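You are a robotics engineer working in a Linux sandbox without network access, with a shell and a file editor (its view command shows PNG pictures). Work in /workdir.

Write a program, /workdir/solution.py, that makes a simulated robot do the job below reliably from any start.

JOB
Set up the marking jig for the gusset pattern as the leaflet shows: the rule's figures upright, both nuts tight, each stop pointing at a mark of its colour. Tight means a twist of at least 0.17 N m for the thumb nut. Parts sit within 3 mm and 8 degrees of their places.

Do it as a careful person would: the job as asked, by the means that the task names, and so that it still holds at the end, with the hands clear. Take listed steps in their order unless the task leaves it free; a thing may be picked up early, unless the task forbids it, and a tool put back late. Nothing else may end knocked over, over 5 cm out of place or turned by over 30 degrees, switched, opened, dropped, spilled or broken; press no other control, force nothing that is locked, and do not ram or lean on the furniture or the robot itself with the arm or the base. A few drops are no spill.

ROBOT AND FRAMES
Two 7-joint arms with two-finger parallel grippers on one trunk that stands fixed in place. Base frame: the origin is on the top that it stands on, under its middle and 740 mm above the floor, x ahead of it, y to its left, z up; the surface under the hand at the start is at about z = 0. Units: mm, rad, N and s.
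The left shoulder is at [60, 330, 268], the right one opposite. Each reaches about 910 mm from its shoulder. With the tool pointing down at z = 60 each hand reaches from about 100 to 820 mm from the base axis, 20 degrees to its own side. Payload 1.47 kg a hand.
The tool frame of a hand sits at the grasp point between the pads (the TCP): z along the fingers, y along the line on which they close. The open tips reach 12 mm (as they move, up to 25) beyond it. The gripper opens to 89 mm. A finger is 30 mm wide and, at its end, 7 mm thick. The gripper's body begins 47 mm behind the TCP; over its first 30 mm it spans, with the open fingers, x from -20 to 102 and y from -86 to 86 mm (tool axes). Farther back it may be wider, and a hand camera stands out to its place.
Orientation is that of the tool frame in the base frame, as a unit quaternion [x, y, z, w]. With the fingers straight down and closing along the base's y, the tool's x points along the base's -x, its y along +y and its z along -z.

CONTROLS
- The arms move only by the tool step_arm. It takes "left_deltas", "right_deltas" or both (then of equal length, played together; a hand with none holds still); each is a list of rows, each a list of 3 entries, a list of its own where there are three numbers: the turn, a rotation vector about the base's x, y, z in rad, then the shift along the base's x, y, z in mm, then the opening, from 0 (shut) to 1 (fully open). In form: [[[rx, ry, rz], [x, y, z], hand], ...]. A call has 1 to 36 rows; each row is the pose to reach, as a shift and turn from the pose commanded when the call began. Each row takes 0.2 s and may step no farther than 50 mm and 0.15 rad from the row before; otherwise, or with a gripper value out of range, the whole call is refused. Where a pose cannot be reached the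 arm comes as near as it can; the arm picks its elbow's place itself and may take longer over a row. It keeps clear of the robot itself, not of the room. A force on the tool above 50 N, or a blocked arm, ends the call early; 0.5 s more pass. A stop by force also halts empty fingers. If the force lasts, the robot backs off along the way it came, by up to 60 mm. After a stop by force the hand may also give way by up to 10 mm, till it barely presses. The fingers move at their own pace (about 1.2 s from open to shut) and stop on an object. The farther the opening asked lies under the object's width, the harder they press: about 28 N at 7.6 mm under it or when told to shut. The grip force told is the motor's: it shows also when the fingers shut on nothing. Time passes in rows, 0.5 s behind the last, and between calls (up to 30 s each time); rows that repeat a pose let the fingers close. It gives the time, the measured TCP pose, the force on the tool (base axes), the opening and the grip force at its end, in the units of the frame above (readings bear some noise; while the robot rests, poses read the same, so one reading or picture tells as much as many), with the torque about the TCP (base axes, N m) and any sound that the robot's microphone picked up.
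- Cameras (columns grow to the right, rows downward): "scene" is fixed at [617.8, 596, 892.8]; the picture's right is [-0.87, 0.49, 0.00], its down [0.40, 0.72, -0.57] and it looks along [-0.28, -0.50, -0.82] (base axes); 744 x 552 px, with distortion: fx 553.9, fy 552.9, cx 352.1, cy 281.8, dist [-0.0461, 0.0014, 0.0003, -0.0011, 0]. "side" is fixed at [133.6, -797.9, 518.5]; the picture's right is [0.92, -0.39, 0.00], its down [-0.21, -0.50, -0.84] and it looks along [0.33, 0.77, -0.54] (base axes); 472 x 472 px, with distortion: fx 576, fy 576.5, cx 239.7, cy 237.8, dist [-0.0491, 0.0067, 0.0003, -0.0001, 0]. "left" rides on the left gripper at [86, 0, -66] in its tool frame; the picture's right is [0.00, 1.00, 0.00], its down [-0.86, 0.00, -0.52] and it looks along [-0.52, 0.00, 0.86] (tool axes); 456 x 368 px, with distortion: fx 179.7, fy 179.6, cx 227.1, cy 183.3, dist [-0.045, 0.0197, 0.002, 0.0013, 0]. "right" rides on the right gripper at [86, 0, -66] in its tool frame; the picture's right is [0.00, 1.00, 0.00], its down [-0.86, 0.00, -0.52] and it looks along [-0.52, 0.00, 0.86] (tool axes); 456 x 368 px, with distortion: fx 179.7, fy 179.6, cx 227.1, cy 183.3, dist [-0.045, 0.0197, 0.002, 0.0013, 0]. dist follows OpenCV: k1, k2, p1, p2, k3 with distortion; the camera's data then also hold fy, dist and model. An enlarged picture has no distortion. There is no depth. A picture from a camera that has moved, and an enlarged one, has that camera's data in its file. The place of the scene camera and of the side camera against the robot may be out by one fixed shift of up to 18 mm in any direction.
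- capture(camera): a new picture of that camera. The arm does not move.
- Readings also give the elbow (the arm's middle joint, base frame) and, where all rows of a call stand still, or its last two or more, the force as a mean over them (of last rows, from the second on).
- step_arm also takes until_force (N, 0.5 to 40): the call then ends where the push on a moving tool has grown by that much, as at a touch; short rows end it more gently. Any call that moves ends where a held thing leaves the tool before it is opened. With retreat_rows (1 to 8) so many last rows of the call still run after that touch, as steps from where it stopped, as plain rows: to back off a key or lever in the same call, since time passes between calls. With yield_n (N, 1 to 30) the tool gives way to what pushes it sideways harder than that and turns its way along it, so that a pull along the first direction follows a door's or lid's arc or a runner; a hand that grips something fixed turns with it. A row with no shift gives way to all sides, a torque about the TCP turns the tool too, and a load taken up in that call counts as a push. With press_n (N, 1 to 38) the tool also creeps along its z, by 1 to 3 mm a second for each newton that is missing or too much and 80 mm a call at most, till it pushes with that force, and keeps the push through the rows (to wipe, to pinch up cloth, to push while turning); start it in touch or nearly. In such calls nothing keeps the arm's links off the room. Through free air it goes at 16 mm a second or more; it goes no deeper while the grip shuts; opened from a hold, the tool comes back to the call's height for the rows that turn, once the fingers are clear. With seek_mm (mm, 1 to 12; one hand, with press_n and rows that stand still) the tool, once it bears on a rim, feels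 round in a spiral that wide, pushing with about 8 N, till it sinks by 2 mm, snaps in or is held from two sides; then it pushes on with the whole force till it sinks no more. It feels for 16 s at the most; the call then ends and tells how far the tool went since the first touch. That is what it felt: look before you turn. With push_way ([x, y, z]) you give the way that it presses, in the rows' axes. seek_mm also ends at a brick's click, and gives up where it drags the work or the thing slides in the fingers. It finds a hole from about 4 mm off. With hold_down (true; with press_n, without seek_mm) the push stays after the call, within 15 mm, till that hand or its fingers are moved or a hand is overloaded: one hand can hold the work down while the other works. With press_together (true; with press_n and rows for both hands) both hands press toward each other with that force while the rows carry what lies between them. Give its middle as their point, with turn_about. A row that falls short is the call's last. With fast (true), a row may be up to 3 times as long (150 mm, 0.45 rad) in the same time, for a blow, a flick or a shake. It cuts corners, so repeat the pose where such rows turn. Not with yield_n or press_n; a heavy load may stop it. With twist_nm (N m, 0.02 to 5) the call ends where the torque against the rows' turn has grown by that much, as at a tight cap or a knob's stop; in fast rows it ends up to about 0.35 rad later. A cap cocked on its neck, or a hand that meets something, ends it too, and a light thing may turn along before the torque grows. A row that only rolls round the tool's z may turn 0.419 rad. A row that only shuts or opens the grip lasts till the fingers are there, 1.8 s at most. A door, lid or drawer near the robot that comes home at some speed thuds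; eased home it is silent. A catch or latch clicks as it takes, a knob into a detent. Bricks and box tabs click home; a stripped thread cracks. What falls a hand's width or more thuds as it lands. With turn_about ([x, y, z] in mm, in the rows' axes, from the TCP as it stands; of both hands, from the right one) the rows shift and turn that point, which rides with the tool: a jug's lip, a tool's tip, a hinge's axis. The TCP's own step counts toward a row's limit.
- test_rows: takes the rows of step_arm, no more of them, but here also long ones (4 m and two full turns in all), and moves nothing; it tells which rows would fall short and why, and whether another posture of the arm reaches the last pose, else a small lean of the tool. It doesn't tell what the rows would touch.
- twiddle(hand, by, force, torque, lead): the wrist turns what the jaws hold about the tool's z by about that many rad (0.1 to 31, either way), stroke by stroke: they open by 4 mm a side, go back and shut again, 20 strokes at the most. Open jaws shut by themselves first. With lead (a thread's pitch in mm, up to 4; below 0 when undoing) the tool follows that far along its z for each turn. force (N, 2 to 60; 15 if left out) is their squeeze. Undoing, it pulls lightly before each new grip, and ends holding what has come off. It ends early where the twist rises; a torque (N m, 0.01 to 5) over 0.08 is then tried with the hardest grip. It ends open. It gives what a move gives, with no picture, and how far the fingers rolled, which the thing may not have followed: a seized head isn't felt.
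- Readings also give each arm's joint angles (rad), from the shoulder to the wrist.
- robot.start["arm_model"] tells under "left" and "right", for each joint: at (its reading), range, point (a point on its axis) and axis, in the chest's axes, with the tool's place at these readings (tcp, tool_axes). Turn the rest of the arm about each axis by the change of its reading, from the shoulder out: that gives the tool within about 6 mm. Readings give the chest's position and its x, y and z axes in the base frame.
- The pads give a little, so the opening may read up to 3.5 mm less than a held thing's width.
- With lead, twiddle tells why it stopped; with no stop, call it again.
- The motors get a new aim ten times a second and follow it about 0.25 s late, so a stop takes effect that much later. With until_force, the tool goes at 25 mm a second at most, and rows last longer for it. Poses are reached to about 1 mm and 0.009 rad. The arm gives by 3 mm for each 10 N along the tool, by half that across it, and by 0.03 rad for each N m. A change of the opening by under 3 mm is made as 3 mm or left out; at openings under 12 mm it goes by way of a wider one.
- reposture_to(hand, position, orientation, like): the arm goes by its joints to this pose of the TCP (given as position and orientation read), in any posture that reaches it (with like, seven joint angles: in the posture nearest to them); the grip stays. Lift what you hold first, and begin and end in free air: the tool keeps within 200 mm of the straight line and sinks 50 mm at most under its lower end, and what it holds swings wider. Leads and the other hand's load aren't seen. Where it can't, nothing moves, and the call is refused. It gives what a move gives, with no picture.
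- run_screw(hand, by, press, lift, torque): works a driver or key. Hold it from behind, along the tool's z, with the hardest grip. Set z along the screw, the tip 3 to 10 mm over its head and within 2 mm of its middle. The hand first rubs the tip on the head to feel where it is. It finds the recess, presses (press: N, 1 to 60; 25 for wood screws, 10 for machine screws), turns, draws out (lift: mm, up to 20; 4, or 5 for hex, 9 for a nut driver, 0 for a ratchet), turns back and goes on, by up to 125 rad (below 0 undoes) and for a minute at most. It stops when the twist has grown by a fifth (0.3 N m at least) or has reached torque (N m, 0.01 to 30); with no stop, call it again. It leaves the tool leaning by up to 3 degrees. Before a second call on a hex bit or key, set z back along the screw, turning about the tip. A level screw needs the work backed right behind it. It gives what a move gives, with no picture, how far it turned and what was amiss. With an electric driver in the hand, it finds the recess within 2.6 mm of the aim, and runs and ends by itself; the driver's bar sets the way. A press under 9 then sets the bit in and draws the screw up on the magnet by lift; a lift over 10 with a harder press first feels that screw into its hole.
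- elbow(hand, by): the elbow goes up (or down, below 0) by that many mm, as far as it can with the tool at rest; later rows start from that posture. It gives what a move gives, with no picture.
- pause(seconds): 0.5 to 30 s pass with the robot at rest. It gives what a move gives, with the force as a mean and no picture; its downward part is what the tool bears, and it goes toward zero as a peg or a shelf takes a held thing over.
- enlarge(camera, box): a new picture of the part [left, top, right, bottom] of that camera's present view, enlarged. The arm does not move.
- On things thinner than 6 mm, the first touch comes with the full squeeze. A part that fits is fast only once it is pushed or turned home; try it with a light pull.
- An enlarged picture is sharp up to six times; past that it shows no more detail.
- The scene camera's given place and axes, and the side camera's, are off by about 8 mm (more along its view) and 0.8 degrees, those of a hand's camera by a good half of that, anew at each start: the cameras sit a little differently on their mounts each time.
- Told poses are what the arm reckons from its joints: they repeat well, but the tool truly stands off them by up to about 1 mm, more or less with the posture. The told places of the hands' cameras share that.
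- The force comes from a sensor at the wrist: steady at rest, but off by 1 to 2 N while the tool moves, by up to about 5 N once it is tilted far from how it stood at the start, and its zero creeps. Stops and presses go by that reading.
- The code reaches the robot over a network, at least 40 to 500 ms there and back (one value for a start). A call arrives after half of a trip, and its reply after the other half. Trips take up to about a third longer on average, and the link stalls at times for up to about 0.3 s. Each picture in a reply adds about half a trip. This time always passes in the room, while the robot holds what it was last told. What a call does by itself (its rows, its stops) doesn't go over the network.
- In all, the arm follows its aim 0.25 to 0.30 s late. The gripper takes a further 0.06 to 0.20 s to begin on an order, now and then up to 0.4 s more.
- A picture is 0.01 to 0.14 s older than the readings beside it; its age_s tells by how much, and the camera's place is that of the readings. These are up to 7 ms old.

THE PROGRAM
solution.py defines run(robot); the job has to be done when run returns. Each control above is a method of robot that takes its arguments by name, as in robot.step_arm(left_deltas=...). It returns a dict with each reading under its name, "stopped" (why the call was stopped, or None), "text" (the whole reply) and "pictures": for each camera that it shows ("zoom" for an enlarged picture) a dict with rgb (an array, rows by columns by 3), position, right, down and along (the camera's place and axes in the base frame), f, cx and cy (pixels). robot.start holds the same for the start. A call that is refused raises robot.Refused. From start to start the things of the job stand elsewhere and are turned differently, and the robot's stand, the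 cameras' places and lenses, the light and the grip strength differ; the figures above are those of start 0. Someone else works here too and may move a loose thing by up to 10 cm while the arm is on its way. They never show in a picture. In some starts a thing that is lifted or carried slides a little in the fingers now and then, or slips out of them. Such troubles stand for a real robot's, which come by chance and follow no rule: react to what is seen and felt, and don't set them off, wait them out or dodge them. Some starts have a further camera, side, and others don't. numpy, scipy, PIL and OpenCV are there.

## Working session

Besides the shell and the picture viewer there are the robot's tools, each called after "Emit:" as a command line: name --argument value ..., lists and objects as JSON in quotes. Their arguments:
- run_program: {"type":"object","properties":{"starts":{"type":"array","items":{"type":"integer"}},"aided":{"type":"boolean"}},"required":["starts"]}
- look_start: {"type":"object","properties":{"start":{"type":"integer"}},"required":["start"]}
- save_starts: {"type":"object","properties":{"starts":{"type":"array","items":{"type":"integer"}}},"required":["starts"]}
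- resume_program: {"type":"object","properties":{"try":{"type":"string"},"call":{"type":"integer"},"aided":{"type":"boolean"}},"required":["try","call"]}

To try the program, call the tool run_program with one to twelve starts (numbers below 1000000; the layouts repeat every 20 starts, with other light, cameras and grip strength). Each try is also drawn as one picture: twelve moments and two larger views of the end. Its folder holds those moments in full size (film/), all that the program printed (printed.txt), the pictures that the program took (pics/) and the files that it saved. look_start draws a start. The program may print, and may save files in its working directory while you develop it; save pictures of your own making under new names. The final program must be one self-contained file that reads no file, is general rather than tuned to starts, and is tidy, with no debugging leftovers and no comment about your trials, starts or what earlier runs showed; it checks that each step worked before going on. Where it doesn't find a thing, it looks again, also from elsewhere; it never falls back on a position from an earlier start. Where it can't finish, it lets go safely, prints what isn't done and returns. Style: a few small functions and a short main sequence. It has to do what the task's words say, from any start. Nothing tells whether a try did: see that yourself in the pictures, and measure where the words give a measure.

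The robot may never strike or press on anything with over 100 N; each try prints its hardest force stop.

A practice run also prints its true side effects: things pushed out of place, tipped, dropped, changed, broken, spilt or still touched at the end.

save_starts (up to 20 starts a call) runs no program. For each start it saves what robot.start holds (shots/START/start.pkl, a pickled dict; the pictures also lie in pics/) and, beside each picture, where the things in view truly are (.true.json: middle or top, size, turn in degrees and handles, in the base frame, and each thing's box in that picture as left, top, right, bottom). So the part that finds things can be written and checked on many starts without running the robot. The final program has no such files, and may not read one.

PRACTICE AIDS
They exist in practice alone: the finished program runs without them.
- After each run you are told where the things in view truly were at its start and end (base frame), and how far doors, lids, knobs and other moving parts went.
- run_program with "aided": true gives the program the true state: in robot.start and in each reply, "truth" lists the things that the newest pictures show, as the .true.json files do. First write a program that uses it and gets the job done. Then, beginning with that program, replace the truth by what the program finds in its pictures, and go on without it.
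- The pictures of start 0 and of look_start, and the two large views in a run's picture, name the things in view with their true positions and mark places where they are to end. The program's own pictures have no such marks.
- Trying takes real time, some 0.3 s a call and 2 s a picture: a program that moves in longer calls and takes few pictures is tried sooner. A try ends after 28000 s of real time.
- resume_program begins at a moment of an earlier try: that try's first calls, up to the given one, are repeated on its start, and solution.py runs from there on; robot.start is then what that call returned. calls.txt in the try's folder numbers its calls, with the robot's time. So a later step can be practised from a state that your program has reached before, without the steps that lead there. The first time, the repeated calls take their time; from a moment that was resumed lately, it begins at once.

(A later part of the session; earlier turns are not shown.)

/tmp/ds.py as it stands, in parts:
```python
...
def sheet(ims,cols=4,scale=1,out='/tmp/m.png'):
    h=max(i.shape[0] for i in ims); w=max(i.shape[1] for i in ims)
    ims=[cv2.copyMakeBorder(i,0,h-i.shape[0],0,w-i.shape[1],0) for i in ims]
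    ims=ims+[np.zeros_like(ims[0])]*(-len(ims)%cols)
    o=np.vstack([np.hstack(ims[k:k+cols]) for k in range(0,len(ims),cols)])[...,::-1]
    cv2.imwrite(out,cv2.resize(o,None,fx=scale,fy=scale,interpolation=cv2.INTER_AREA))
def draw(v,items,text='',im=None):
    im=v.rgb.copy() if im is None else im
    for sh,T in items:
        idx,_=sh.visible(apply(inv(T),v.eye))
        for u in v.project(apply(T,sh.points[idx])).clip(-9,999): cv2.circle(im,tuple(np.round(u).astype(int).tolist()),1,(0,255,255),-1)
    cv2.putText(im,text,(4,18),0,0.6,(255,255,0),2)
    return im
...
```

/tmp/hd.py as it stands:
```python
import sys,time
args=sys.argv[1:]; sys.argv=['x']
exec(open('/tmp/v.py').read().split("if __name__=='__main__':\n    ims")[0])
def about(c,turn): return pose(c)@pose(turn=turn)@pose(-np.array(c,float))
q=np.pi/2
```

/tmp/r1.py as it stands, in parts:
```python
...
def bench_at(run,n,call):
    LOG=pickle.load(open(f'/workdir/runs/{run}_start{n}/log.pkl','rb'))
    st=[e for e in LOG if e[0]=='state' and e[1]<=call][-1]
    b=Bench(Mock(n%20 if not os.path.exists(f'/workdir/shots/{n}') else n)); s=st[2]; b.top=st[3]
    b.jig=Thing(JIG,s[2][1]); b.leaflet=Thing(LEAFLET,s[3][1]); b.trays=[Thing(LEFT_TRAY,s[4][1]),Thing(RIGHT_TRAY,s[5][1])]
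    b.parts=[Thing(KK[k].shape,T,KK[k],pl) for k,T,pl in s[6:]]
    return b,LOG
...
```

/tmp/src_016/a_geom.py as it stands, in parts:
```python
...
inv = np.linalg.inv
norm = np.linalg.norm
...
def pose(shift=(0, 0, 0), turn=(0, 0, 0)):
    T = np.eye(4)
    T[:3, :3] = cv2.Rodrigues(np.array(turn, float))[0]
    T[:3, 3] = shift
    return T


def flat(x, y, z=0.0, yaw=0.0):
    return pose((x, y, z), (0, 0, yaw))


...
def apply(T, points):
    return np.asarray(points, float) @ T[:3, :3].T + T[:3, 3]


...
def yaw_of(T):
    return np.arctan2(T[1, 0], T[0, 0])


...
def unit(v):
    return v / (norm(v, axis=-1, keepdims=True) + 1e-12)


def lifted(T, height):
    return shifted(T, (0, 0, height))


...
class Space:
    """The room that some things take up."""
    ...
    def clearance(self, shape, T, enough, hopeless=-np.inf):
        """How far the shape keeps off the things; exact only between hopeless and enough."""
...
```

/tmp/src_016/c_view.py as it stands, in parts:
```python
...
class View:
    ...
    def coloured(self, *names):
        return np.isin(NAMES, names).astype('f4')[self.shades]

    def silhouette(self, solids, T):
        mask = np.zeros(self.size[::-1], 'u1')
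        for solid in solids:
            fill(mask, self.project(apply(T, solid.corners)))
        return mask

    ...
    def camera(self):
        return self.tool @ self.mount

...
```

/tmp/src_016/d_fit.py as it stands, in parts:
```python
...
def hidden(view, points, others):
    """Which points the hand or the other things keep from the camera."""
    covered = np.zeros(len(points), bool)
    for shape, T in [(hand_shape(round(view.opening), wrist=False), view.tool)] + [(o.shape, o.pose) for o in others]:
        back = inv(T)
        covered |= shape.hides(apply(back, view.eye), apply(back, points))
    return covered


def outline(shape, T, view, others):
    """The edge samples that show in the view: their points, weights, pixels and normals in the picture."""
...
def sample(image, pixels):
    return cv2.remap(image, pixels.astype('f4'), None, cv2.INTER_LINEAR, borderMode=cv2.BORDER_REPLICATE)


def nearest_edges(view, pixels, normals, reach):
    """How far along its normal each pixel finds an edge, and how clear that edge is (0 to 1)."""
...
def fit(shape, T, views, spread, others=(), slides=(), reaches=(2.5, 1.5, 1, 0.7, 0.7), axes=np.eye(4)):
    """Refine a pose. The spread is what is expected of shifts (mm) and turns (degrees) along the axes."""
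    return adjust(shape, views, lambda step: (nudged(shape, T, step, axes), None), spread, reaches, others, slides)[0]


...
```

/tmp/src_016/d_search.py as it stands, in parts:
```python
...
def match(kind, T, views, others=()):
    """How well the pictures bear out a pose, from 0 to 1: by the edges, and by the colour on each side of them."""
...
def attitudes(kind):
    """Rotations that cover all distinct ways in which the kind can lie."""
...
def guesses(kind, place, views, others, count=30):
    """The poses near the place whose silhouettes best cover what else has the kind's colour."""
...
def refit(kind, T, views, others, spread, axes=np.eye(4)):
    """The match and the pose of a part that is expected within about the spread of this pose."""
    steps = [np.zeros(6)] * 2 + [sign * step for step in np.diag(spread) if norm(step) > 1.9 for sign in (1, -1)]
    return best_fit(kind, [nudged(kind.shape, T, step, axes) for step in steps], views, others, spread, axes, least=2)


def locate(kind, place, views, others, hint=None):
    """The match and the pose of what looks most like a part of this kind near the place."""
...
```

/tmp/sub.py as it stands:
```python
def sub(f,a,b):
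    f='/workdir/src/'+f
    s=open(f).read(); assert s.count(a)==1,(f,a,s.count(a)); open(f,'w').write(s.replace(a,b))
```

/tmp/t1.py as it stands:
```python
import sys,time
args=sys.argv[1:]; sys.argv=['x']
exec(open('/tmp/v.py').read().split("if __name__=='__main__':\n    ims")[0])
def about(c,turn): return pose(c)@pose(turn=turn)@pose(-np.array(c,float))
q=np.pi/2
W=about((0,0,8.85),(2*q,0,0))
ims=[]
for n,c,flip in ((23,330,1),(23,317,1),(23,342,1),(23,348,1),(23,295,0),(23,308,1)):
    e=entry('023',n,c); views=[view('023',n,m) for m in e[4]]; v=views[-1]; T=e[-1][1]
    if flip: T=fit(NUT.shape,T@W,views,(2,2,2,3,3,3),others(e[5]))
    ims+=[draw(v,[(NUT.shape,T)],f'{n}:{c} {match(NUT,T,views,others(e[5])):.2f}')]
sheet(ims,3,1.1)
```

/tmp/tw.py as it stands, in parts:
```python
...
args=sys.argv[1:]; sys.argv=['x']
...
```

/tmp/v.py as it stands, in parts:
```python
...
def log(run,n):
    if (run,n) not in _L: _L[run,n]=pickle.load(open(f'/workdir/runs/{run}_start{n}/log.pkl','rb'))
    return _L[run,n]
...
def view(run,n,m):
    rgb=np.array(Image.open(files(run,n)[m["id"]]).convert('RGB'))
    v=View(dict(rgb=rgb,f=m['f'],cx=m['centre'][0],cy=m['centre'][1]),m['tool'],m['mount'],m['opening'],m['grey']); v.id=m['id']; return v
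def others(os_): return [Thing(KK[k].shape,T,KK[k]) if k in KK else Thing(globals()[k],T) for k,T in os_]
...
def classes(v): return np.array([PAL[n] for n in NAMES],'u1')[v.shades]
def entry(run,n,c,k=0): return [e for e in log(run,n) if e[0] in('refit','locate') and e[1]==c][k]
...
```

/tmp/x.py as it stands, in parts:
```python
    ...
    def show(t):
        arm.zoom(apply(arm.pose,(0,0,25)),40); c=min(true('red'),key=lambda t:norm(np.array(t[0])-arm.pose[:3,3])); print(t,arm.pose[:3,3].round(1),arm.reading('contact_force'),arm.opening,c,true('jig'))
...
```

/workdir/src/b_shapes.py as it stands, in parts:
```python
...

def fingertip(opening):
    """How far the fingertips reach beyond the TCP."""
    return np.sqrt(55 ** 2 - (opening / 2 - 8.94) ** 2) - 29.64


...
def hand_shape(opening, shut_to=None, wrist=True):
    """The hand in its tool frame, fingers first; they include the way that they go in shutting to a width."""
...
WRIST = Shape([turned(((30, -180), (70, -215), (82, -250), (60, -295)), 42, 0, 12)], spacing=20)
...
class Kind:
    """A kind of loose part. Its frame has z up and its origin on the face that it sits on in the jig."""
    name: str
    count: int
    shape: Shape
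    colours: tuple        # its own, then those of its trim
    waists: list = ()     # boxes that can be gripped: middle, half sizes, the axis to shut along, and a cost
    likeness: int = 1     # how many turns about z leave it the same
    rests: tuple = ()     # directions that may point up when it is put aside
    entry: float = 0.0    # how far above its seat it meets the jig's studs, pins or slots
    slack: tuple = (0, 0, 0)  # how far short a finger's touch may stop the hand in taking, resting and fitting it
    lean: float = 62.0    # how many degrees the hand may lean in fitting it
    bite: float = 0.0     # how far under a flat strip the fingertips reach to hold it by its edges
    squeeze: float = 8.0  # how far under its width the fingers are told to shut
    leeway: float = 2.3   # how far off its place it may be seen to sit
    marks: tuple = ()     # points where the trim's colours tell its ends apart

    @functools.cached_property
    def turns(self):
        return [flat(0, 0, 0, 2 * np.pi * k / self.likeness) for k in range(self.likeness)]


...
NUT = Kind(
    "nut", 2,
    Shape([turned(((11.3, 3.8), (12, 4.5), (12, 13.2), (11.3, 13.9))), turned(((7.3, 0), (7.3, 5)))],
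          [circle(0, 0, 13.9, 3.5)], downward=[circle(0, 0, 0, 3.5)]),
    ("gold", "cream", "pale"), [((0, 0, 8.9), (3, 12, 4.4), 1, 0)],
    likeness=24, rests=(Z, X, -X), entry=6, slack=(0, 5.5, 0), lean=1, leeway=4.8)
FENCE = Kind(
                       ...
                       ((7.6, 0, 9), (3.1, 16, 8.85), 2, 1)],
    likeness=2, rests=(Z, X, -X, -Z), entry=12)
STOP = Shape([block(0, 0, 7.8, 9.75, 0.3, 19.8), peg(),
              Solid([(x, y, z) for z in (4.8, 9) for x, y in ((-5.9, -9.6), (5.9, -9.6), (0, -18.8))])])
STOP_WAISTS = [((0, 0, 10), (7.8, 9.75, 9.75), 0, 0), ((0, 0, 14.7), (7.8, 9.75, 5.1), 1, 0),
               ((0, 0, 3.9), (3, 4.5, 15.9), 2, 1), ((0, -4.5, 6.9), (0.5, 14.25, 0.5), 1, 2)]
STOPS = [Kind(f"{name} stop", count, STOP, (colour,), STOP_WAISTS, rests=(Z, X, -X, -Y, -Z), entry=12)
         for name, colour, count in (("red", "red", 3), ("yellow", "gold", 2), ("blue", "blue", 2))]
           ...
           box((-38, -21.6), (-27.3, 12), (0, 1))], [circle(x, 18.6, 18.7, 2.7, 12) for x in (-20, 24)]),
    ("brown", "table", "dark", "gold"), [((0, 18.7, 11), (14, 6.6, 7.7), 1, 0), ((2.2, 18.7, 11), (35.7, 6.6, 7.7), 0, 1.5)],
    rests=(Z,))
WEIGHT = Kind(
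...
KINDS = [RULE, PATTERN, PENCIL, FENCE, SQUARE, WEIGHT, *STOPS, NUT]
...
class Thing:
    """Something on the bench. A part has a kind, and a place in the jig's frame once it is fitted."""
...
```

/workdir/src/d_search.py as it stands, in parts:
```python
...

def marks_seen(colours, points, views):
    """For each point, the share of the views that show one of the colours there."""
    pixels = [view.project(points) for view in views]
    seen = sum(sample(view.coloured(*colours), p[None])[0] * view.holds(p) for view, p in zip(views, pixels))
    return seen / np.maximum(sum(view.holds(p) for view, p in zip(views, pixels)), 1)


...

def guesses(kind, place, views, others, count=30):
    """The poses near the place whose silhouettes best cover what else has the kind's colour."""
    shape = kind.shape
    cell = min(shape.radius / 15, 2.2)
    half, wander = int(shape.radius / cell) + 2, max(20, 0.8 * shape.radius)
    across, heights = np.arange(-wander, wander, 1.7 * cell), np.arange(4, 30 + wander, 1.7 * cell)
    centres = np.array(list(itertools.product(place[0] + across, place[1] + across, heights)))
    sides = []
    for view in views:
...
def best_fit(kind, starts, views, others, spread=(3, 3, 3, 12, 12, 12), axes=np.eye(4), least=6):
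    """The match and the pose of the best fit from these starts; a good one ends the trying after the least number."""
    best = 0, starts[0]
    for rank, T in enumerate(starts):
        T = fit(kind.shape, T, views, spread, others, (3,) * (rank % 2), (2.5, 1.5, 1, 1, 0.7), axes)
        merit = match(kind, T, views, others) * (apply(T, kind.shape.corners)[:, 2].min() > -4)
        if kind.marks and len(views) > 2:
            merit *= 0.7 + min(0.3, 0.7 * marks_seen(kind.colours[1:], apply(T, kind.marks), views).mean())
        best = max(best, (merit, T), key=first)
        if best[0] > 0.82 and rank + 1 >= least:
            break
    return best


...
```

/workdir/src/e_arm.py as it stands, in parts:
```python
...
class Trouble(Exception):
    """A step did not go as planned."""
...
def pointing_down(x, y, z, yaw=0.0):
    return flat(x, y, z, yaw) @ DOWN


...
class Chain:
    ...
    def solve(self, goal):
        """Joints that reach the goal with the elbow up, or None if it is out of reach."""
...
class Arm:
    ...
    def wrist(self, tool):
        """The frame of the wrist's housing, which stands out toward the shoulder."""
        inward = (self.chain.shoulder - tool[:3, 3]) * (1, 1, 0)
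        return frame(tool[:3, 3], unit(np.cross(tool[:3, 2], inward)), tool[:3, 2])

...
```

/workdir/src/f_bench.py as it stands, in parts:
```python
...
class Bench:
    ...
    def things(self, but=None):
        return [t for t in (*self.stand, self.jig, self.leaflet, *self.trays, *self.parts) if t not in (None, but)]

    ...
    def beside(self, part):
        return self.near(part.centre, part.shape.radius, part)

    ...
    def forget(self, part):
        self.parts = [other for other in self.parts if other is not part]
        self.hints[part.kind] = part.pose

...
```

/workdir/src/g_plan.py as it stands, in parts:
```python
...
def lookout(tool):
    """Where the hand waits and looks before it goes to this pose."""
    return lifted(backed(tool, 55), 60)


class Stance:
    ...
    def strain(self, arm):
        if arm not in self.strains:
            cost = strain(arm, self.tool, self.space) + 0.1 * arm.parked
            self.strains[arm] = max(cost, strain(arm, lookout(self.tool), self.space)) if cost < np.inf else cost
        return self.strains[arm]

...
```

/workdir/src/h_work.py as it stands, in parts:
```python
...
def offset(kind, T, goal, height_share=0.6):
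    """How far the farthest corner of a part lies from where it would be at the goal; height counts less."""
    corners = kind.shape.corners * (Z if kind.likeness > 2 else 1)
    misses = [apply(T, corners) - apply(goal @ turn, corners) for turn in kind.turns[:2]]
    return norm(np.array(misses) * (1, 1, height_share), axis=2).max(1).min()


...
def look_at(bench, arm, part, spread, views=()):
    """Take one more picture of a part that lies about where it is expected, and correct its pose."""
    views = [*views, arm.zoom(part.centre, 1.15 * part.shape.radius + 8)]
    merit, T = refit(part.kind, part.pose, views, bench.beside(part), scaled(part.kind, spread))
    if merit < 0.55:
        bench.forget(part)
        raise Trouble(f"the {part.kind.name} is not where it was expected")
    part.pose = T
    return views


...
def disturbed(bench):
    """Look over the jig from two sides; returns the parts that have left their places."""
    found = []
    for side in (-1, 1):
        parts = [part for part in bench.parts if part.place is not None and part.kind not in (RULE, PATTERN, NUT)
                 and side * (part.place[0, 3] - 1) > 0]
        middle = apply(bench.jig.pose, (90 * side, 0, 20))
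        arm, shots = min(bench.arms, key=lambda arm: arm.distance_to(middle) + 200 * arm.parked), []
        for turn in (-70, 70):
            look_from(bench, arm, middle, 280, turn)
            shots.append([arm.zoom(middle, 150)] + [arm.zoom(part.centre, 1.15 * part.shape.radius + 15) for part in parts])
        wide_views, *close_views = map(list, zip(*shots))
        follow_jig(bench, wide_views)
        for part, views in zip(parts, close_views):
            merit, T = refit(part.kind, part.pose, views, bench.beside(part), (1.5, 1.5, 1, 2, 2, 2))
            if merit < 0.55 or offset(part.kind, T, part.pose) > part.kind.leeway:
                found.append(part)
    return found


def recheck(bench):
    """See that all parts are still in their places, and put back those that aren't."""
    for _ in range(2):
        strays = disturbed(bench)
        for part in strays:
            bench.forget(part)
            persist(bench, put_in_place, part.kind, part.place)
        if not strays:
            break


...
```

```bash
cd /workdir; export OMP_NUM_THREADS=1 OPENBLAS_NUM_THREADS=1; cat /tmp/hd.py - > /tmp/t1.py <<'E'
ims=[]
for n,c in ((31,221),(31,304),(29,181)):
    e=[e for e in log('023',n) if e[0]=='locate' and e[1]==c and e[2]=='nut' and e[-1][0]>0.6][0]
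    for m in e[4]:
        v=view('023',n,m); ims+=[draw(v,[(KK[e[2]].shape,e[-1][1])],f'{n}:{c} {e[-1][0]:.2f}')]
    ims+=[classes(v)]
for n,c in ((31,235),(31,247)):
    e=entry('023',n,c); v=view('023',n,e[4][-1]); ims+=[draw(v,[(KK[e[2]].shape,e[-1][1])],f'{n}:{c} {e[-1][0]:.2f}'),classes(v)]
sheet(ims,4,0.85)
E
python /tmp/t1.py
```

```text
(no output)
```

View /tmp/m.png

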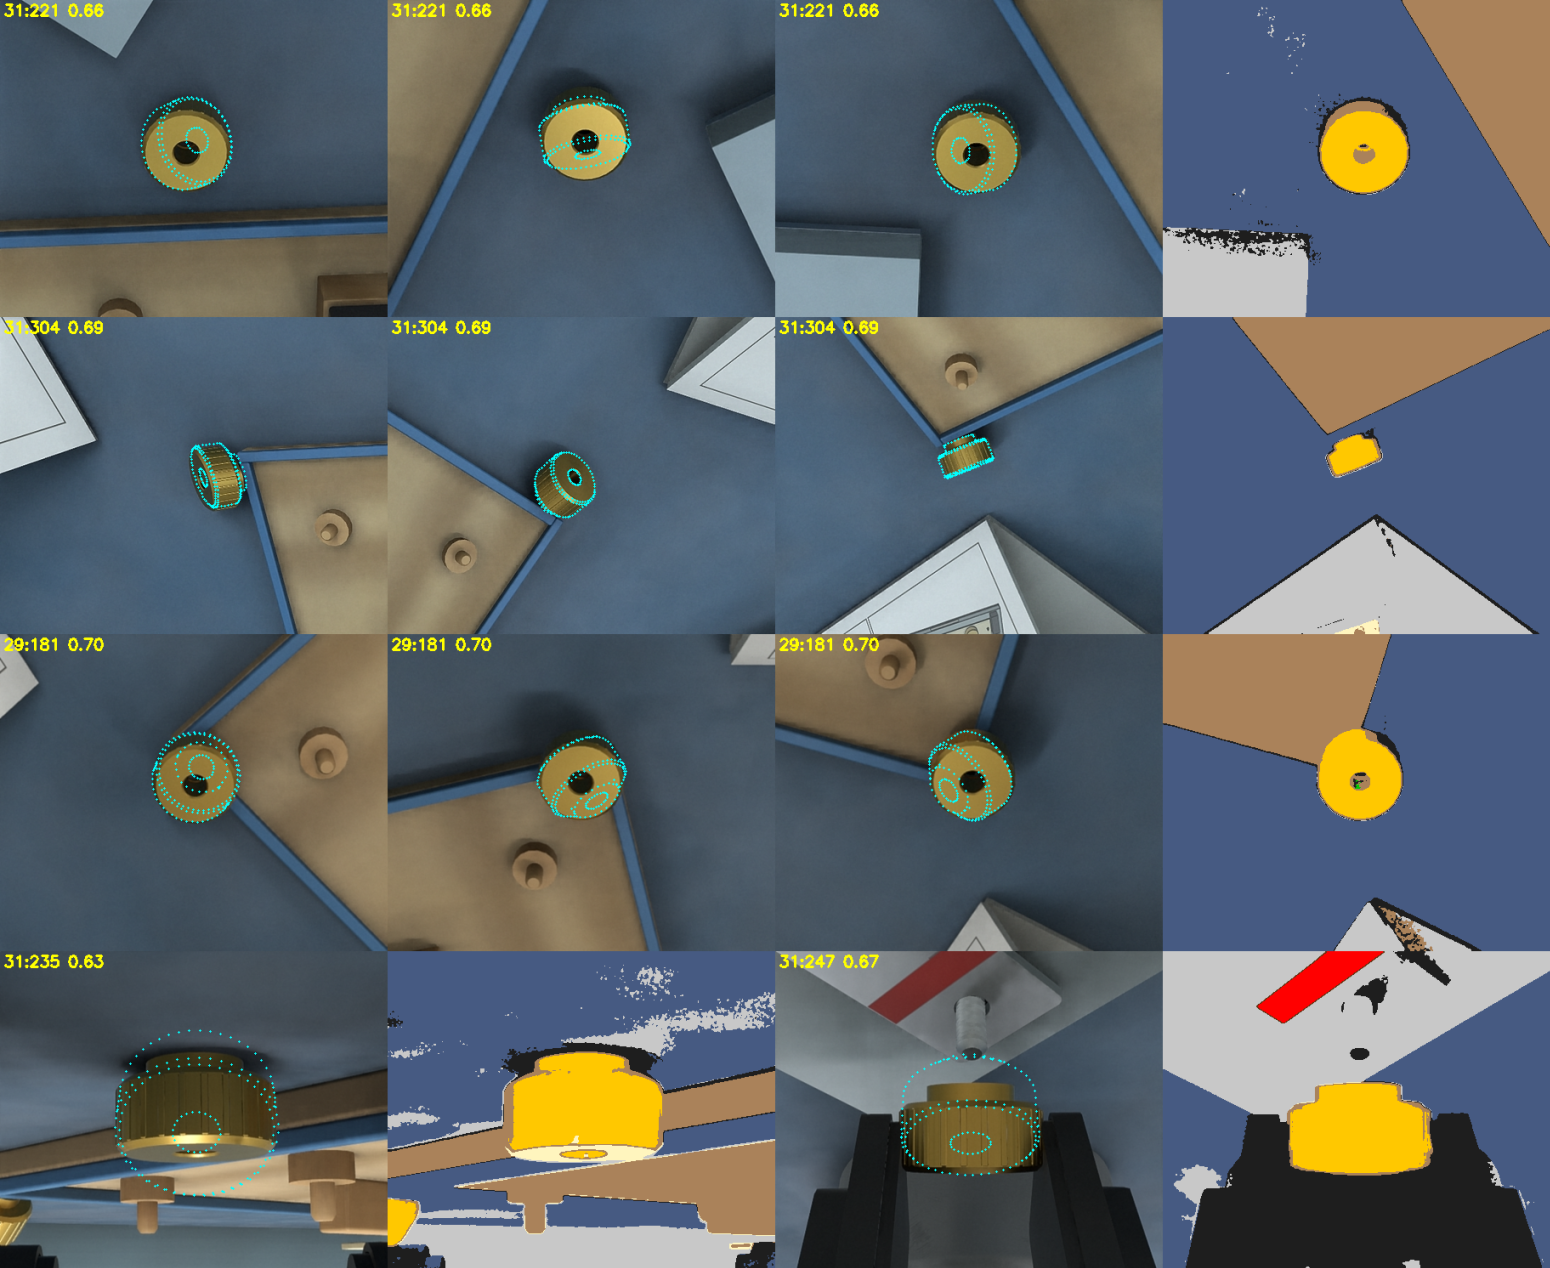

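```bash
cd /workdir; export OMP_NUM_THREADS=1 OPENBLAS_NUM_THREADS=1; cat /tmp/hd.py - > /tmp/t1.py <<'E'
print({k.name:len(attitudes(k)) for k in KINDS[2:]})
for n,c in ((31,221),(29,181),(31,184),(31,304),(23,80)):
  for e in [e for e in log('023',n) if e[0]=='locate' and e[1]==c and e[2]=='nut' and 0.55<e[-1][0]<0.8]:
    views=[view('023',n,m) for m in e[4]]; ot=others(e[5])
    t=time.time(); G=guesses(NUT,e[3],views,ot,300); print(n,c,len(G),time.time()-t)
    out=[]
    for r,T in enumerate(G):
        m0=match(NUT,T,views,ot)
        F=fit(NUT.shape,T,views,(3,3,3,12,12,12),ot,(3,)*(r%2),(2.5,1.5,1,1,0.7))
        out.append((round(match(NUT,F,views,ot),2),r,round(m0,2),round(np.degrees(np.arccos(T[2,2]))),round(np.degrees(np.arccos(F[2,2]))),round(apply(F,NUT.shape.corners)[:,2].min(),1)))
    print(time.time()-t,[tuple(map(float,o)) for o in sorted(out,reverse=True)[:6]])
    print('  by m0',[tuple(map(float,o)) for o in sorted(out,key=lambda o:-o[2])[:6]])
E
python /tmp/t1.py
```

```text
{'pencil': 266, 'fence': 642, 'try square': 1200, 'weight': 266, 'red stop': 1200, 'yellow stop': 1200, 'blue stop': 1200, 'nut': 266}
31 221 86 0.39410877227783203
6.523100852966309 [(0.77, 85.0, 0.51, 15.0, 3.0, -0.4), (0.77, 80.0, 0.71, 15.0, 2.0, -0.4), (0.77, 67.0, 0.59, 30.0, 4.0, -0.5), (0.76, 84.0, 0.69, 15.0, 2.0, -0.2), (0.76, 81.0, 0.52, 15.0, 2.0, -0.4), (0.76, 65.0, 0.56, 30.0, 6.0, -0.9)]
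  by m0 [(0.77, 80.0, 0.71, 15.0, 2.0, -0.4), (0.76, 84.0, 0.69, 15.0, 2.0, -0.2), (0.66, 63.0, 0.65, 135.0, 137.0, -1.8), (0.71, 82.0, 0.64, 165.0, 172.0, 2.4), (0.65, 30.0, 0.63, 45.0, 41.0, -0.7), (0.65, 46.0, 0.63, 135.0, 136.0, -1.9)]
29 181 89 0.3464233875274658
6.138734579086304 [(0.79, 87.0, 0.58, 15.0, 1.0, 10.8), (0.79, 85.0, 0.73, 15.0, 2.0, 10.8), (0.79, 84.0, 0.67, 15.0, 2.0, 10.8), (0.79, 63.0, 0.66, 30.0, 10.0, 10.3), (0.79, 57.0, 0.6, 30.0, 4.0, 10.4), (0.79, 37.0, 0.66, 30.0, 4.0, 10.4)]
  by m0 [(0.79, 85.0, 0.73, 15.0, 2.0, 10.8), (0.73, 78.0, 0.67, 165.0, 173.0, 13.1), (0.74, 83.0, 0.67, 165.0, 175.0, 13.6), (0.79, 84.0, 0.67, 15.0, 2.0, 10.8), (0.68, 32.0, 0.66, 150.0, 150.0, 10.9), (0.79, 37.0, 0.66, 30.0, 4.0, 10.4)]
31 184 95 0.375718355178833
5.976130247116089 [(0.56, 20.0, 0.5, 105.0, 101.0, -2.4), (0.54, 62.0, 0.33, 135.0, 141.0, -3.2), (0.52, 69.0, 0.43, 45.0, 49.0, -3.5), (0.5, 82.0, 0.36, 30.0, 25.0, 1.6), (0.49, 22.0, 0.34, 75.0, 69.0, -0.8), (0.47, 77.0, 0.29, 150.0, 161.0, 2.9)]
  by m0 [(0.56, 20.0, 0.5, 105.0, 101.0, -2.4), (0.41, 87.0, 0.48, 15.0, 13.0, 6.0), (0.45, 91.0, 0.48, 15.0, 18.0, 4.1), (0.45, 48.0, 0.43, 60.0, 66.0, -2.3), (0.52, 69.0, 0.43, 45.0, 49.0, -3.5), (0.45, 89.0, 0.43, 15.0, 11.0, 4.9)]
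31 304 93 0.36858367919921875
5.867013692855835 [(0.65, 3.0, 0.59, 45.0, 45.0, -0.1), (0.65, 1.0, 0.49, 60.0, 52.0, -1.6), (0.61, 36.0, 0.51, 30.0, 38.0, -1.0), (0.6, 71.0, 0.51, 15.0, 14.0, -0.7), (0.6, 61.0, 0.55, 105.0, 108.0, 0.3), (0.58, 15.0, 0.5, 45.0, 47.0, -1.2)]
  by m0 [(0.65, 3.0, 0.59, 45.0, 45.0, -0.1), (0.56, 80.0, 0.56, 120.0, 120.0, -0.1), (0.6, 61.0, 0.55, 105.0, 108.0, 0.3), (0.55, 63.0, 0.55, 105.0, 100.0, -0.2), (0.54, 5.0, 0.54, 60.0, 60.0, -0.3), (0.56, 13.0, 0.54, 75.0, 77.0, -0.2)]
23 80 98 0.3839588165283203
7.065048933029175 [(0.65, 1.0, 0.49, 105.0, 95.0, 0.8), (0.64, 11.0, 0.57, 90.0, 91.0, 1.6), (0.63, 61.0, 0.49, 75.0, 82.0, 0.3), (0.62, 10.0, 0.51, 90.0, 89.0, -0.3), (0.62, 0.0, 0.55, 75.0, 78.0, -0.3), (0.6, 40.0, 0.51, 75.0, 73.0, -0.1)]
  by m0 [(0.64, 11.0, 0.57, 90.0, 91.0, 1.6), (0.59, 13.0, 0.56, 90.0, 89.0, 1.6), (0.52, 15.0, 0.56, 90.0, 87.0, 0.9), (0.56, 72.0, 0.56, 120.0, 122.0, -0.5), (0.62, 0.0, 0.55, 75.0, 78.0, -0.3), (0.6, 25.0, 0.55, 75.0, 74.0, 1.3)]
```

```bash
cd /workdir; export OMP_NUM_THREADS=1 OPENBLAS_NUM_THREADS=1; cat /tmp/hd.py - > /tmp/t1.py <<'E'
ims=[]
for n,c,kn in ((31,124,'try square'),(33,124,'red stop')):
    e=min([e for e in log('023',n) if e[0]=='locate' and e[1]==c and e[2]==kn and e[-1][0]>0.6],key=lambda e:abs(e[-1][0]-0.904))
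    for m in e[4]:
        v=view('023',n,m); ims+=[draw(v,[(KK[e[2]].shape,e[-1][1])],f'{n}:{c} {e[-1][0]:.2f}')]
    ims+=[classes(v)]
for n,c in ((28,713),(38,438)):
    e=entry('023',n,c); v=view('023',n,e[4][-1]); ims+=[draw(v,[(KK[e[2]].shape,e[-1][1])],f'{n}:{c} {e[-1][0]:.2f}'),classes(v)]
sheet(ims,4,0.85)
E
python /tmp/t1.py; grep try_square /tmp/tw.txt | awk '$5==0' | awk '{print $1,$2,$3,$7,$8,$9}' | column -c 200 | head -30
```

```text
bash: column: command not found
```

View /tmp/m.png

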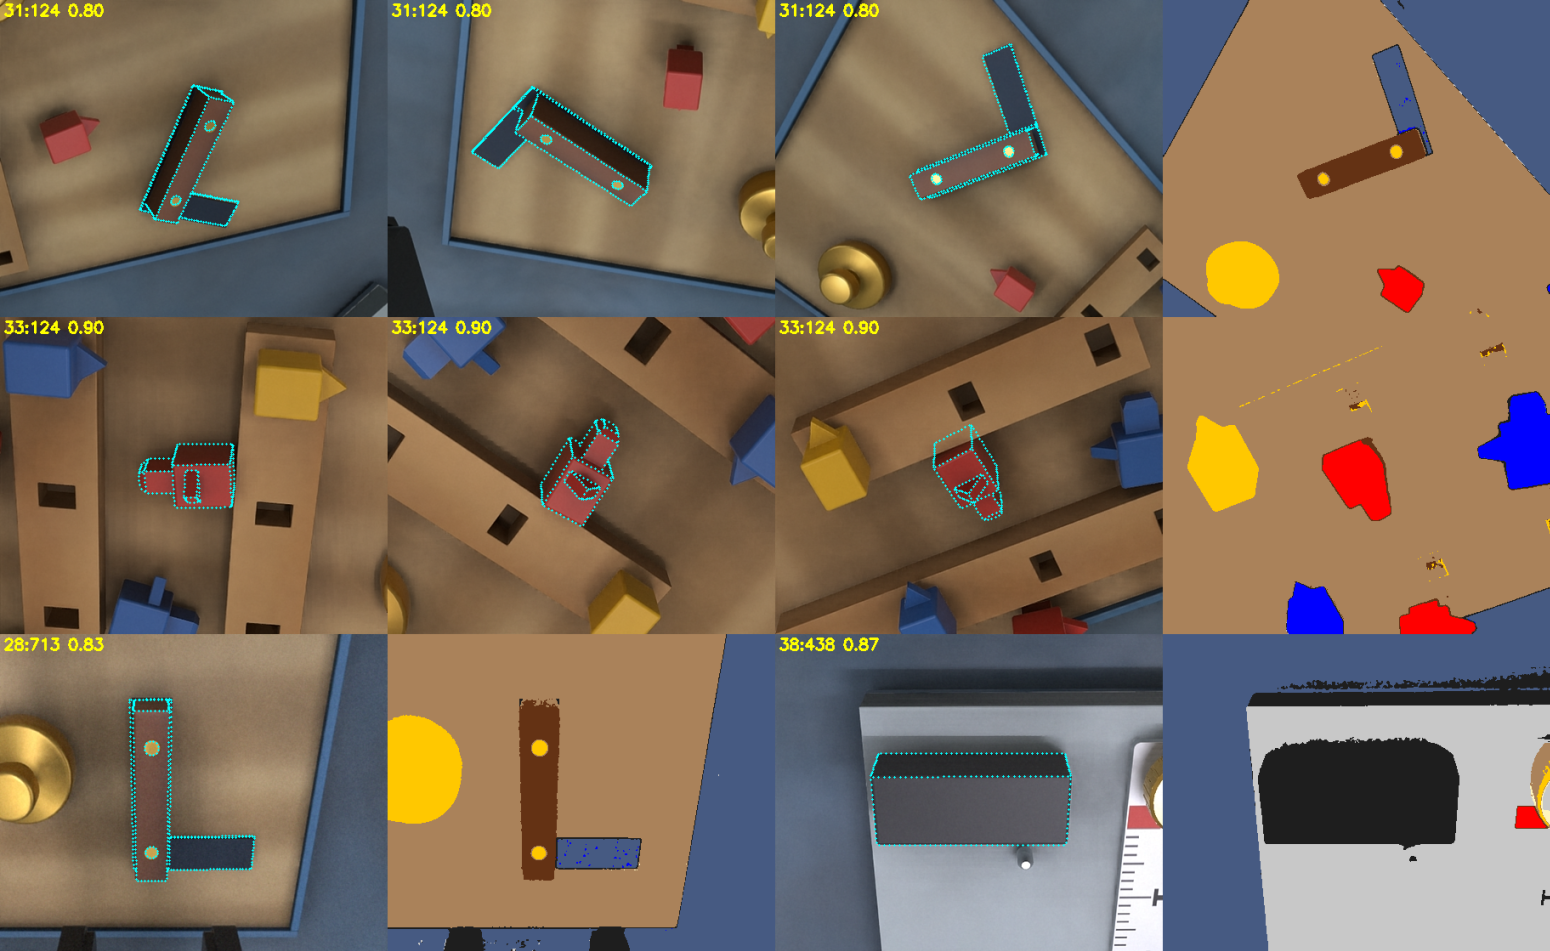

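```bash
cd /workdir; export OMP_NUM_THREADS=1 OPENBLAS_NUM_THREADS=1; cp -r src /tmp/src_023; cat /tmp/sub.py; python - <<'E'
import sys; sys.path.insert(0,'/tmp')
from sub import sub
sub('b_shapes.py','''    marks: tuple = ()     # points where the trim's colours tell its ends apart
''','''    marks: tuple = ()     # points where the trim's colours tell its ends apart
    twins: list = ()      # turns that leave its body where it is and move only what stands out from it
''')
sub('b_shapes.py','''def fingertip(opening):''','''def flips(middle, *quarters):
    """Turns about a point, each given in quarter turns about x, y and z."""
    return [pose(middle) @ pose(turn=np.multiply(q, np.pi / 2)) @ inv(pose(middle)) for q in quarters]


def fingertip(opening):''')
sub('b_shapes.py','''slack=(0, 5.5, 0), lean=1, leeway=4.8)''','''slack=(0, 5.5, 0), lean=1, leeway=4.8, twins=flips((0, 0, 8.85), 2 * X))''')
sub('b_shapes.py','''likeness=2, rests=(Z, X, -X, -Z), entry=12)''','''likeness=2, rests=(Z, X, -X, -Z), entry=12, twins=flips((0, 0, 9.05), Y, 2 * Y, -Y))''')
sub('b_shapes.py','''STOPS = [Kind(f"{name} stop", count, STOP, (colour,), STOP_WAISTS, rests=(Z, X, -X, -Y, -Z), entry=12)''',
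'''STOP_TWINS = flips((0, 0, 10.05), X, 2 * X, -X, 2 * Y, 2 * Z, 2 * unit(Y + Z), 2 * unit(Y - Z))
STOPS = [Kind(f"{name} stop", count, STOP, (colour,), STOP_WAISTS, rests=(Z, X, -X, -Y, -Z), entry=12, twins=STOP_TWINS)''')
sub('b_shapes.py','''0, 1.5)],
    rests=(Z,))''','''0, 1.5)],
    rests=(Z,), twins=flips((2.2, 18.7, 0), 2 * Z))''')
sub('d_fit.py','''    """Which points the hand or the other things keep from the camera."""
    covered = np.zeros(len(points), bool)
    for shape, T in [(hand_shape(round(view.opening), wrist=False), view.tool)] + [(o.shape, o.pose) for o in others]:
        back = inv(T)''','''    """Which points the hand or the other things keep from the camera; those that sink in a little still show."""
    covered, hand = np.zeros(len(points), bool), hand_shape(round(view.opening), wrist=False)
    for shape, T in [(hand, view.tool)] + [(o.shape, lifted(o.pose, -2)) for o in others]:
        back = inv(T)''')
sub('d_search.py','''def marks_seen(''','''def evidence(kind, T, views, others):
    """What speaks for a pose: each of its edges that shows in the kind's colours adds to it, each other one takes off."""
    total = 0
    for view in views:
        points, _, pixels, normals = outline(kind.shape, T, view, others)
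        if len(points):
            scale = view.f / norm(apply(T, points).mean(0) - view.eye)
            step = normals * max(2, 0.7 * scale)
            own = sample(view.coloured(*kind.colours), np.array([pixels + step, pixels - step])).max(0)
            total += (own * nearest_edges(view, pixels, normals, max(1.5, 0.6 * scale))[1] - 0.18).sum()
    return total


def better_twin(kind, T, views, others, margin):
    """A pose that looks much like this one but is borne out better by more than the margin; else None."""
    rivals = [T @ twin for twin in kind.twins if apply(T @ twin, kind.shape.corners)[:, 2].min() > -4]
    scores = [evidence(kind, T, views, others) + margin] + [evidence(kind, R, views, others) for R in rivals]
    return [None, *rivals][np.argmax(scores)]


def marks_seen(''')
sub('d_search.py','def guesses(kind, place, views, others, count=30):','def guesses(kind, place, views, others, count=100):')
sub('d_search.py','''        if best[0] > 0.82 and rank + 1 >= least:''','''        if (best[0] > 0.82 and rank + 1 >= least) or (best[0] < 0.5 and rank >= 30):''')
sub('d_search.py','''        for _ in range(2):
            if 0.4 < best[0] < 0.85:
                best = max(best, refit(kind, best[1], views, others, (3, 3, 3, 9, 9, 9)), key=first)
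''','''        for _ in range(2):
            if 0.4 < best[0] < 0.85:
                best = max(best, refit(kind, best[1], views, others, (3, 3, 3, 9, 9, 9)), key=first)
        twin = better_twin(kind, best[1], views, others, 0)
        if twin is not None:
            best = refit(kind, twin, views, others, (1, 1, 1, 3, 3, 3))
''')
sub('h_work.py','''    if merit < 0.55:
        bench.forget(part)
        raise Trouble(f"the {part.kind.name} is not where it was expected")
    part.pose = T''','''    if merit < 0.55 or better_twin(part.kind, T, views, bench.beside(part), 5) is not None:
        bench.forget(part)
        raise Trouble(f"the {part.kind.name} does not lie as expected")
    part.pose = T''')
sub('h_work.py','''            if merit < 0.55 or offset(part.kind, T, part.pose) > part.kind.leeway:''','''            turned_round = better_twin(part.kind, T, views, bench.beside(part), 5) is not None
            if merit < 0.55 or turned_round or offset(part.kind, T, part.pose) > part.kind.leeway:''')
E
cat /tmp/hd.py - > /tmp/tw.py <<'E'
run=args[0]
for n in map(int,args[1:]):
    for e in log(run,n):
        if e[0] not in('refit','locate') or e[-1][0]<0.55: continue
        kind=KK[e[2]]
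        inhand=e[0]=='refit' and e[7] is not None
        if not kind.twins or inhand: continue
        views=[view(run,n,m) for m in e[4]]; ot=others(e[5]); m,T=e[-1]
        s0=evidence(kind,T,views,ot)
        raw=[evidence(kind,T@W,views,ot)-s0 if apply(T@W,kind.shape.corners)[:,2].min()>-4 else -99 for W in kind.twins]
        k=int(np.argmax(raw))
        print(n,e[1],e[0],e[2].replace(' ','_'),len(views),f"{m:.2f} {match(kind,T,views,ot):.2f} {max(raw):.1f} {k} {np.degrees(np.arccos(T[2,2].clip(-1,1))):.0f} {s0:.0f}",flush=True)
E
(python /tmp/tw.py 023 21 23 25 26 28 29 > /tmp/tw1.txt &  python /tmp/tw.py 023 31 32 33 36 37 38 > /tmp/tw2.txt; wait); cat /tmp/tw1.txt /tmp/tw2.txt > /tmp/tw.txt; wc -l /tmp/tw.txt; awk '$8>-4' /tmp/tw.txt | sort -k4,4 -s; awk '{d[$4]+=$7-$6;n[$4]++} END{for(k in d) print k,d[k]/n[k]}' /tmp/tw.txt
```

```text
def sub(f,a,b):
    f='/workdir/src/'+f
    s=open(f).read(); assert s.count(a)==1,(f,a,s.count(a)); open(f,'w').write(s.replace(a,b))
788 /tmp/tw.txt
37 420 refit fence 1 0.95 0.95 -1.1 1 6 113
23 80 locate nut 3 0.67 0.67 1.3 0 90 104
23 306 refit nut 1 0.85 0.83 10.6 0 90 57
23 308 refit nut 2 0.82 0.80 10.9 0 90 126
23 323 refit nut 1 0.74 0.74 -3.9 0 2 83
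23 328 refit nut 1 0.77 0.77 7.2 0 2 69
23 330 refit nut 2 0.78 0.78 21.1 0 2 125
23 420 refit nut 1 0.78 0.78 1.3 0 0 97
23 583 refit nut 1 0.79 0.79 1.4 0 0 98
23 785 refit nut 1 0.78 0.78 1.0 0 0 92
23 948 refit nut 1 0.77 0.77 3.2 0 0 98
31 221 locate nut 3 0.66 0.66 3.3 0 48 69
31 233 refit nut 1 0.66 0.66 -1.0 0 48 10
31 235 refit nut 2 0.63 0.63 1.5 0 48 25
31 265 refit nut 1 0.67 0.67 -1.7 0 0 38
21 124 locate red_stop 3 0.75 0.75 54.1 4 0 158
21 452 refit red_stop 1 0.74 0.74 20.9 4 0 61
21 454 refit red_stop 2 0.71 0.71 32.1 4 0 110
21 476 refit red_stop 1 0.74 0.74 19.7 4 1 58
21 800 refit red_stop 2 0.78 0.78 28.5 4 1 101
21 79 locate yellow_stop 3 0.56 0.54 -3.3 2 41 33
25 79 locate yellow_stop 3 0.61 0.61 -3.8 4 26 69
25 79 locate yellow_stop 3 0.59 0.58 -1.5 5 47 39
28 79 locate yellow_stop 3 0.56 0.56 2.0 4 154 55
31 79 locate yellow_stop 3 0.58 0.58 2.5 4 26 60
32 80 locate yellow_stop 3 0.59 0.59 0.2 4 22 64
33 79 locate yellow_stop 3 0.56 0.56 -3.5 4 27 60
33 79 locate yellow_stop 3 0.56 0.56 -0.0 4 34 68
yellow_stop -0.000214286
fence -0.000757576
nut -0.00062069
red_stop -0.000913242
try_square -0.006
blue_stop -0.00183007
```

```bash
cd /workdir; export OMP_NUM_THREADS=1 OPENBLAS_NUM_THREADS=1; python - <<'E'
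import sys; sys.path.insert(0,'/tmp')
from sub import sub
sub('d_search.py','''    """What speaks for a pose: each of its edges that shows in the kind's colours adds to it, each other one takes off."""''',
'''    """What speaks for a pose: each edge that shows adds to it, each other one takes off; the rim needs the kind's colours."""''')
sub('d_search.py','''            own = sample(view.coloured(*kind.colours), np.array([pixels + step, pixels - step])).max(0)
            total += (own * nearest_edges(view, pixels, normals, max(1.5, 0.6 * scale))[1] - 0.18).sum()''',
'''            probes = np.array([pixels + step, pixels - step])
            inner = sample(view.silhouette(kind.shape.solids, T), probes).min(0)
            own = np.maximum(inner, sample(view.coloured(*kind.colours), probes).max(0))
            total += (own * nearest_edges(view, pixels, normals, max(1.5, 0.6 * scale))[1] - 0.2).sum()''')
E
(python /tmp/tw.py 023 21 23 25 26 28 29 > /tmp/tw1.txt &  python /tmp/tw.py 023 31 32 33 36 37 38 > /tmp/tw2.txt; wait); cat /tmp/tw1.txt /tmp/tw2.txt > /tmp/tw.txt; awk '$8>-3 && $6>0.6' /tmp/tw.txt | sort -k4,4 -s
cat /tmp/hd.py - > /tmp/lo.py <<'E'
run=args[0]
for n in map(int,args[1:]):
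    for i,e in enumerate(log(run,n)):
        if e[0]!='locate' or (n==23 and e[1]>200): continue
        kind=KK[e[2]]
        if e[-1][0]>0.88: continue
        views=[view(run,n,m) for m in e[4]]; ot=others(e[5]); m,T=e[-1]
        t=time.time(); m2,T2=locate(kind,e[3],views,ot,e[6])
        print(n,e[1],i,e[2].replace(' ','_'),f"{m:.2f} {m2:.2f} {offset(kind,T,T2):.1f} {np.degrees(np.arccos(T[2,2].clip(-1,1))):.0f} {np.degrees(np.arccos(T2[2,2].clip(-1,1))):.0f} {time.time()-t:.1f}",flush=True)
E
(python /tmp/lo.py 023 21 23 25 26 28 29 31 32 33 36 37 38 > /tmp/lo1.txt 2>&1 &)
```

```text
23 80 locate nut 3 0.67 0.67 9.7 0 90 107
23 306 refit nut 1 0.85 0.83 11.5 0 90 54
23 308 refit nut 2 0.82 0.80 10.3 0 90 126
23 328 refit nut 1 0.77 0.77 6.6 0 2 66
23 330 refit nut 2 0.78 0.78 20.0 0 2 120
23 420 refit nut 1 0.78 0.78 0.9 0 0 94
23 583 refit nut 1 0.79 0.79 0.7 0 0 95
23 785 refit nut 1 0.78 0.78 0.6 0 0 90
23 948 refit nut 1 0.77 0.77 3.2 0 0 96
31 221 locate nut 3 0.66 0.66 2.6 0 48 64
31 233 refit nut 1 0.66 0.66 -1.6 0 48 19
31 235 refit nut 2 0.63 0.63 2.8 0 48 34
31 265 refit nut 1 0.67 0.67 -2.3 0 0 35
21 124 locate red_stop 3 0.75 0.75 48.7 4 0 156
21 452 refit red_stop 1 0.74 0.74 19.6 4 0 60
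21 454 refit red_stop 2 0.71 0.71 30.0 4 0 108
21 476 refit red_stop 1 0.74 0.74 16.6 4 1 59
21 800 refit red_stop 2 0.78 0.78 26.5 4 1 104
25 79 locate yellow_stop 3 0.61 0.61 -2.8 4 26 65
```

```bash
cd /workdir; export OMP_NUM_THREADS=1 OPENBLAS_NUM_THREADS=1; cat /tmp/hd.py - > /tmp/t1.py <<'E'
b,L=bench_at('023',31,229)
nut=Thing(NUT.shape,b.jig.pose@flat(-168,23,29),NUT,flat(-168,23,29)); print(nut.pose[:3,3])
b.parts=[p for p in b.parts if p.kind is not NUT]
space=Space(b.things())
grasps = np.array([pointing_down(0, 0, fingertip(24) - 2.5) @ turn for turn in NUT.turns])
for arm in b.arms:
    print(arm.side)
    for T in nut.pose@grasps:
        q=arm.chain.solve(T)
        print(round(np.degrees(yaw_of(T))), round(strain(arm,T,space),1), 'hand',round(space.clearance(hand_shape(38),T,30),1),'wrist',round(space.clearance(WRIST,arm.wrist(T),30),1), q.round(1), 'look',round(space.clearance(hand_shape(38),lookout(T),30),1))
E
python /tmp/t1.py
```

```text
[125.70056345  -4.9831155   28.06938954]
left
-139 0.0 hand -9.0 wrist 30 [ 1.4 -0.1  0.   2.7 -0.   0.5 -1. ] look 28.3
-154 3.0 hand 0.1 wrist 30 [ 1.4 -0.1  0.   2.7 -0.   0.5 -1.3] look 26.9
-169 3.0 hand -1.5 wrist 30 [ 1.4 -0.1  0.   2.7 -0.   0.5 -1.6] look 10.5
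176 3.1 hand -1.5 wrist 30 [ 1.4 -0.1  0.   2.7 -0.   0.5 -1.8] look 8.3
161 3.2 hand -1.4 wrist 30 [ 1.4 -0.1  0.   2.7 -0.   0.5 -2.1] look 13.5
146 3.3 hand -0.8 wrist 30 [ 1.4 -0.1  0.   2.7 -0.   0.5 -2.3] look 28.3
131 0.9 hand -11.4 wrist 30 [ 1.4 -0.1  0.   2.7 -0.   0.5 -2.6] look 28.3
116 2.0 hand -13.1 wrist 30 [ 1.4 -0.1  0.   2.7 -0.   0.5 -2.9] look 28.3
101 3.2 hand -24.9 wrist 30 [ 1.4 -0.1  0.   2.7 -0.   0.5 -3.1] look 28.5
86 2.1 hand -24.3 wrist 30 [ 1.4 -0.1  0.   2.7 -0.   0.5  2.9] look 28.3
71 0.9 hand -24.3 wrist 30 [ 1.4 -0.1  0.   2.7 -0.   0.5  2.6] look 28.3
56 0.3 hand -14.6 wrist 30 [ 1.4 -0.1  0.   2.7 -0.   0.5  2.4] look 28.3
41 0.2 hand -9.0 wrist 30 [ 1.4 -0.1  0.   2.7 -0.   0.5  2.1] look 28.3
26 0.1 hand 0.1 wrist 30 [ 1.4 -0.1  0.   2.7 -0.   0.5  1.8] look 28.4
11 0.0 hand 4.9 wrist 30 [ 1.4 -0.1  0.   2.7 -0.   0.5  1.6] look 28.6
-4 0.0 hand 4.9 wrist 30 [ 1.4 -0.1  0.   2.7 -0.   0.5  1.3] look 28.8
-19 0.0 hand 4.9 wrist 30 [ 1.4 -0.1  0.   2.7 -0.   0.5  1.1] look 28.3
-34 0.0 hand -0.8 wrist 30 [ 1.4 -0.1  0.   2.7 -0.   0.5  0.8] look 28.3
-49 0.0 hand -11.4 wrist 30 [ 1.4 -0.1  0.   2.7 -0.   0.5  0.5] look 28.3
-64 0.0 hand -13.1 wrist 30 [ 1.4 -0.1  0.   2.7 -0.   0.5  0.3] look 28.3
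-79 0.0 hand -24.9 wrist 30 [ 1.4 -0.1  0.   2.7 -0.   0.5  0. ] look 28.5
-94 0.0 hand -24.3 wrist 30 [ 1.4 -0.1  0.   2.7 -0.   0.5 -0.3] look 28.3
-109 0.0 hand -24.3 wrist 30 [ 1.4 -0.1  0.   2.7 -0.   0.5 -0.5] look 28.3
-124 0.0 hand -14.6 wrist 30 [ 1.4 -0.1  0.   2.7 -0.   0.5 -0.8] look 28.3
right
-139 0.5 hand -9.0 wrist 30 [ 1.4 -0.1  0.   2.7 -0.   0.5 -2.5] look 28.3
-154 3.4 hand 0.1 wrist 30 [ 1.4 -0.1  0.   2.7 -0.   0.5 -2.2] look 26.9
-169 3.3 hand -1.5 wrist 30 [ 1.4 -0.1  0.   2.7 -0.   0.5 -2. ] look 10.5
176 3.2 hand -1.5 wrist 30 [ 1.4 -0.1  0.   2.7 -0.   0.5 -1.7] look 8.3
161 3.1 hand -1.4 wrist 30 [ 1.4 -0.1  0.   2.7 -0.   0.5 -1.4] look 13.5
146 3.1 hand -0.8 wrist 30 [ 1.4 -0.1  0.   2.7 -0.   0.5 -1.2] look 28.3
131 0.1 hand -11.4 wrist 30 [ 1.4 -0.1  0.   2.7 -0.   0.5 -0.9] look 28.3
116 0.1 hand -13.1 wrist 30 [ 1.4 -0.1  0.   2.7 -0.   0.5 -0.6] look 28.3
101 0.1 hand -24.9 wrist 30 [ 1.4 -0.1  0.   2.7 -0.   0.5 -0.4] look 28.5
86 0.1 hand -24.3 wrist 30 [ 1.4 -0.1  0.   2.7 -0.   0.5 -0.1] look 28.3
71 0.1 hand -24.3 wrist 30 [ 1.4 -0.1  0.   2.7 -0.   0.5  0.1] look 28.3
56 0.1 hand -14.6 wrist 30 [ 1.4 -0.1  0.   2.7 -0.   0.5  0.4] look 28.3
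41 0.1 hand -9.0 wrist 30 [ 1.4 -0.1  0.   2.7 -0.   0.5  0.7] look 28.3
26 0.1 hand 0.1 wrist 30 [ 1.4 -0.1  0.   2.7 -0.   0.5  0.9] look 28.4
11 0.1 hand 4.9 wrist 30 [ 1.4 -0.1  0.   2.7 -0.   0.5  1.2] look 28.6
-4 0.1 hand 4.9 wrist 30 [ 1.4 -0.1  0.   2.7 -0.   0.5  1.4] look 28.8
-19 0.2 hand 4.9 wrist 30 [ 1.4 -0.1  0.   2.7 -0.   0.5  1.7] look 28.3
-34 0.3 hand -0.8 wrist 30 [ 1.4 -0.1  0.   2.7 -0.   0.5  2. ] look 28.3
-49 0.4 hand -11.4 wrist 30 [ 1.4 -0.1  0.   2.7 -0.   0.5  2.2] look 28.3
-64 0.5 hand -13.1 wrist 30 [ 1.4 -0.1  0.   2.7 -0.   0.5  2.5] look 28.3
-79 1.6 hand -24.9 wrist 30 [ 1.4 -0.1  0.   2.7 -0.   0.5  2.8] look 28.5
-94 2.8 hand -24.3 wrist 30 [ 1.4 -0.1  0.   2.7 -0.   0.5  3. ] look 28.3
-109 2.7 hand -24.3 wrist 30 [ 1.4 -0.1  0.   2.7 -0.   0.5 -3. ] look 28.3
-124 1.6 hand -14.6 wrist 30 [ 1.4 -0.1  0.   2.7 -0.   0.5 -2.7] look 28.3
```

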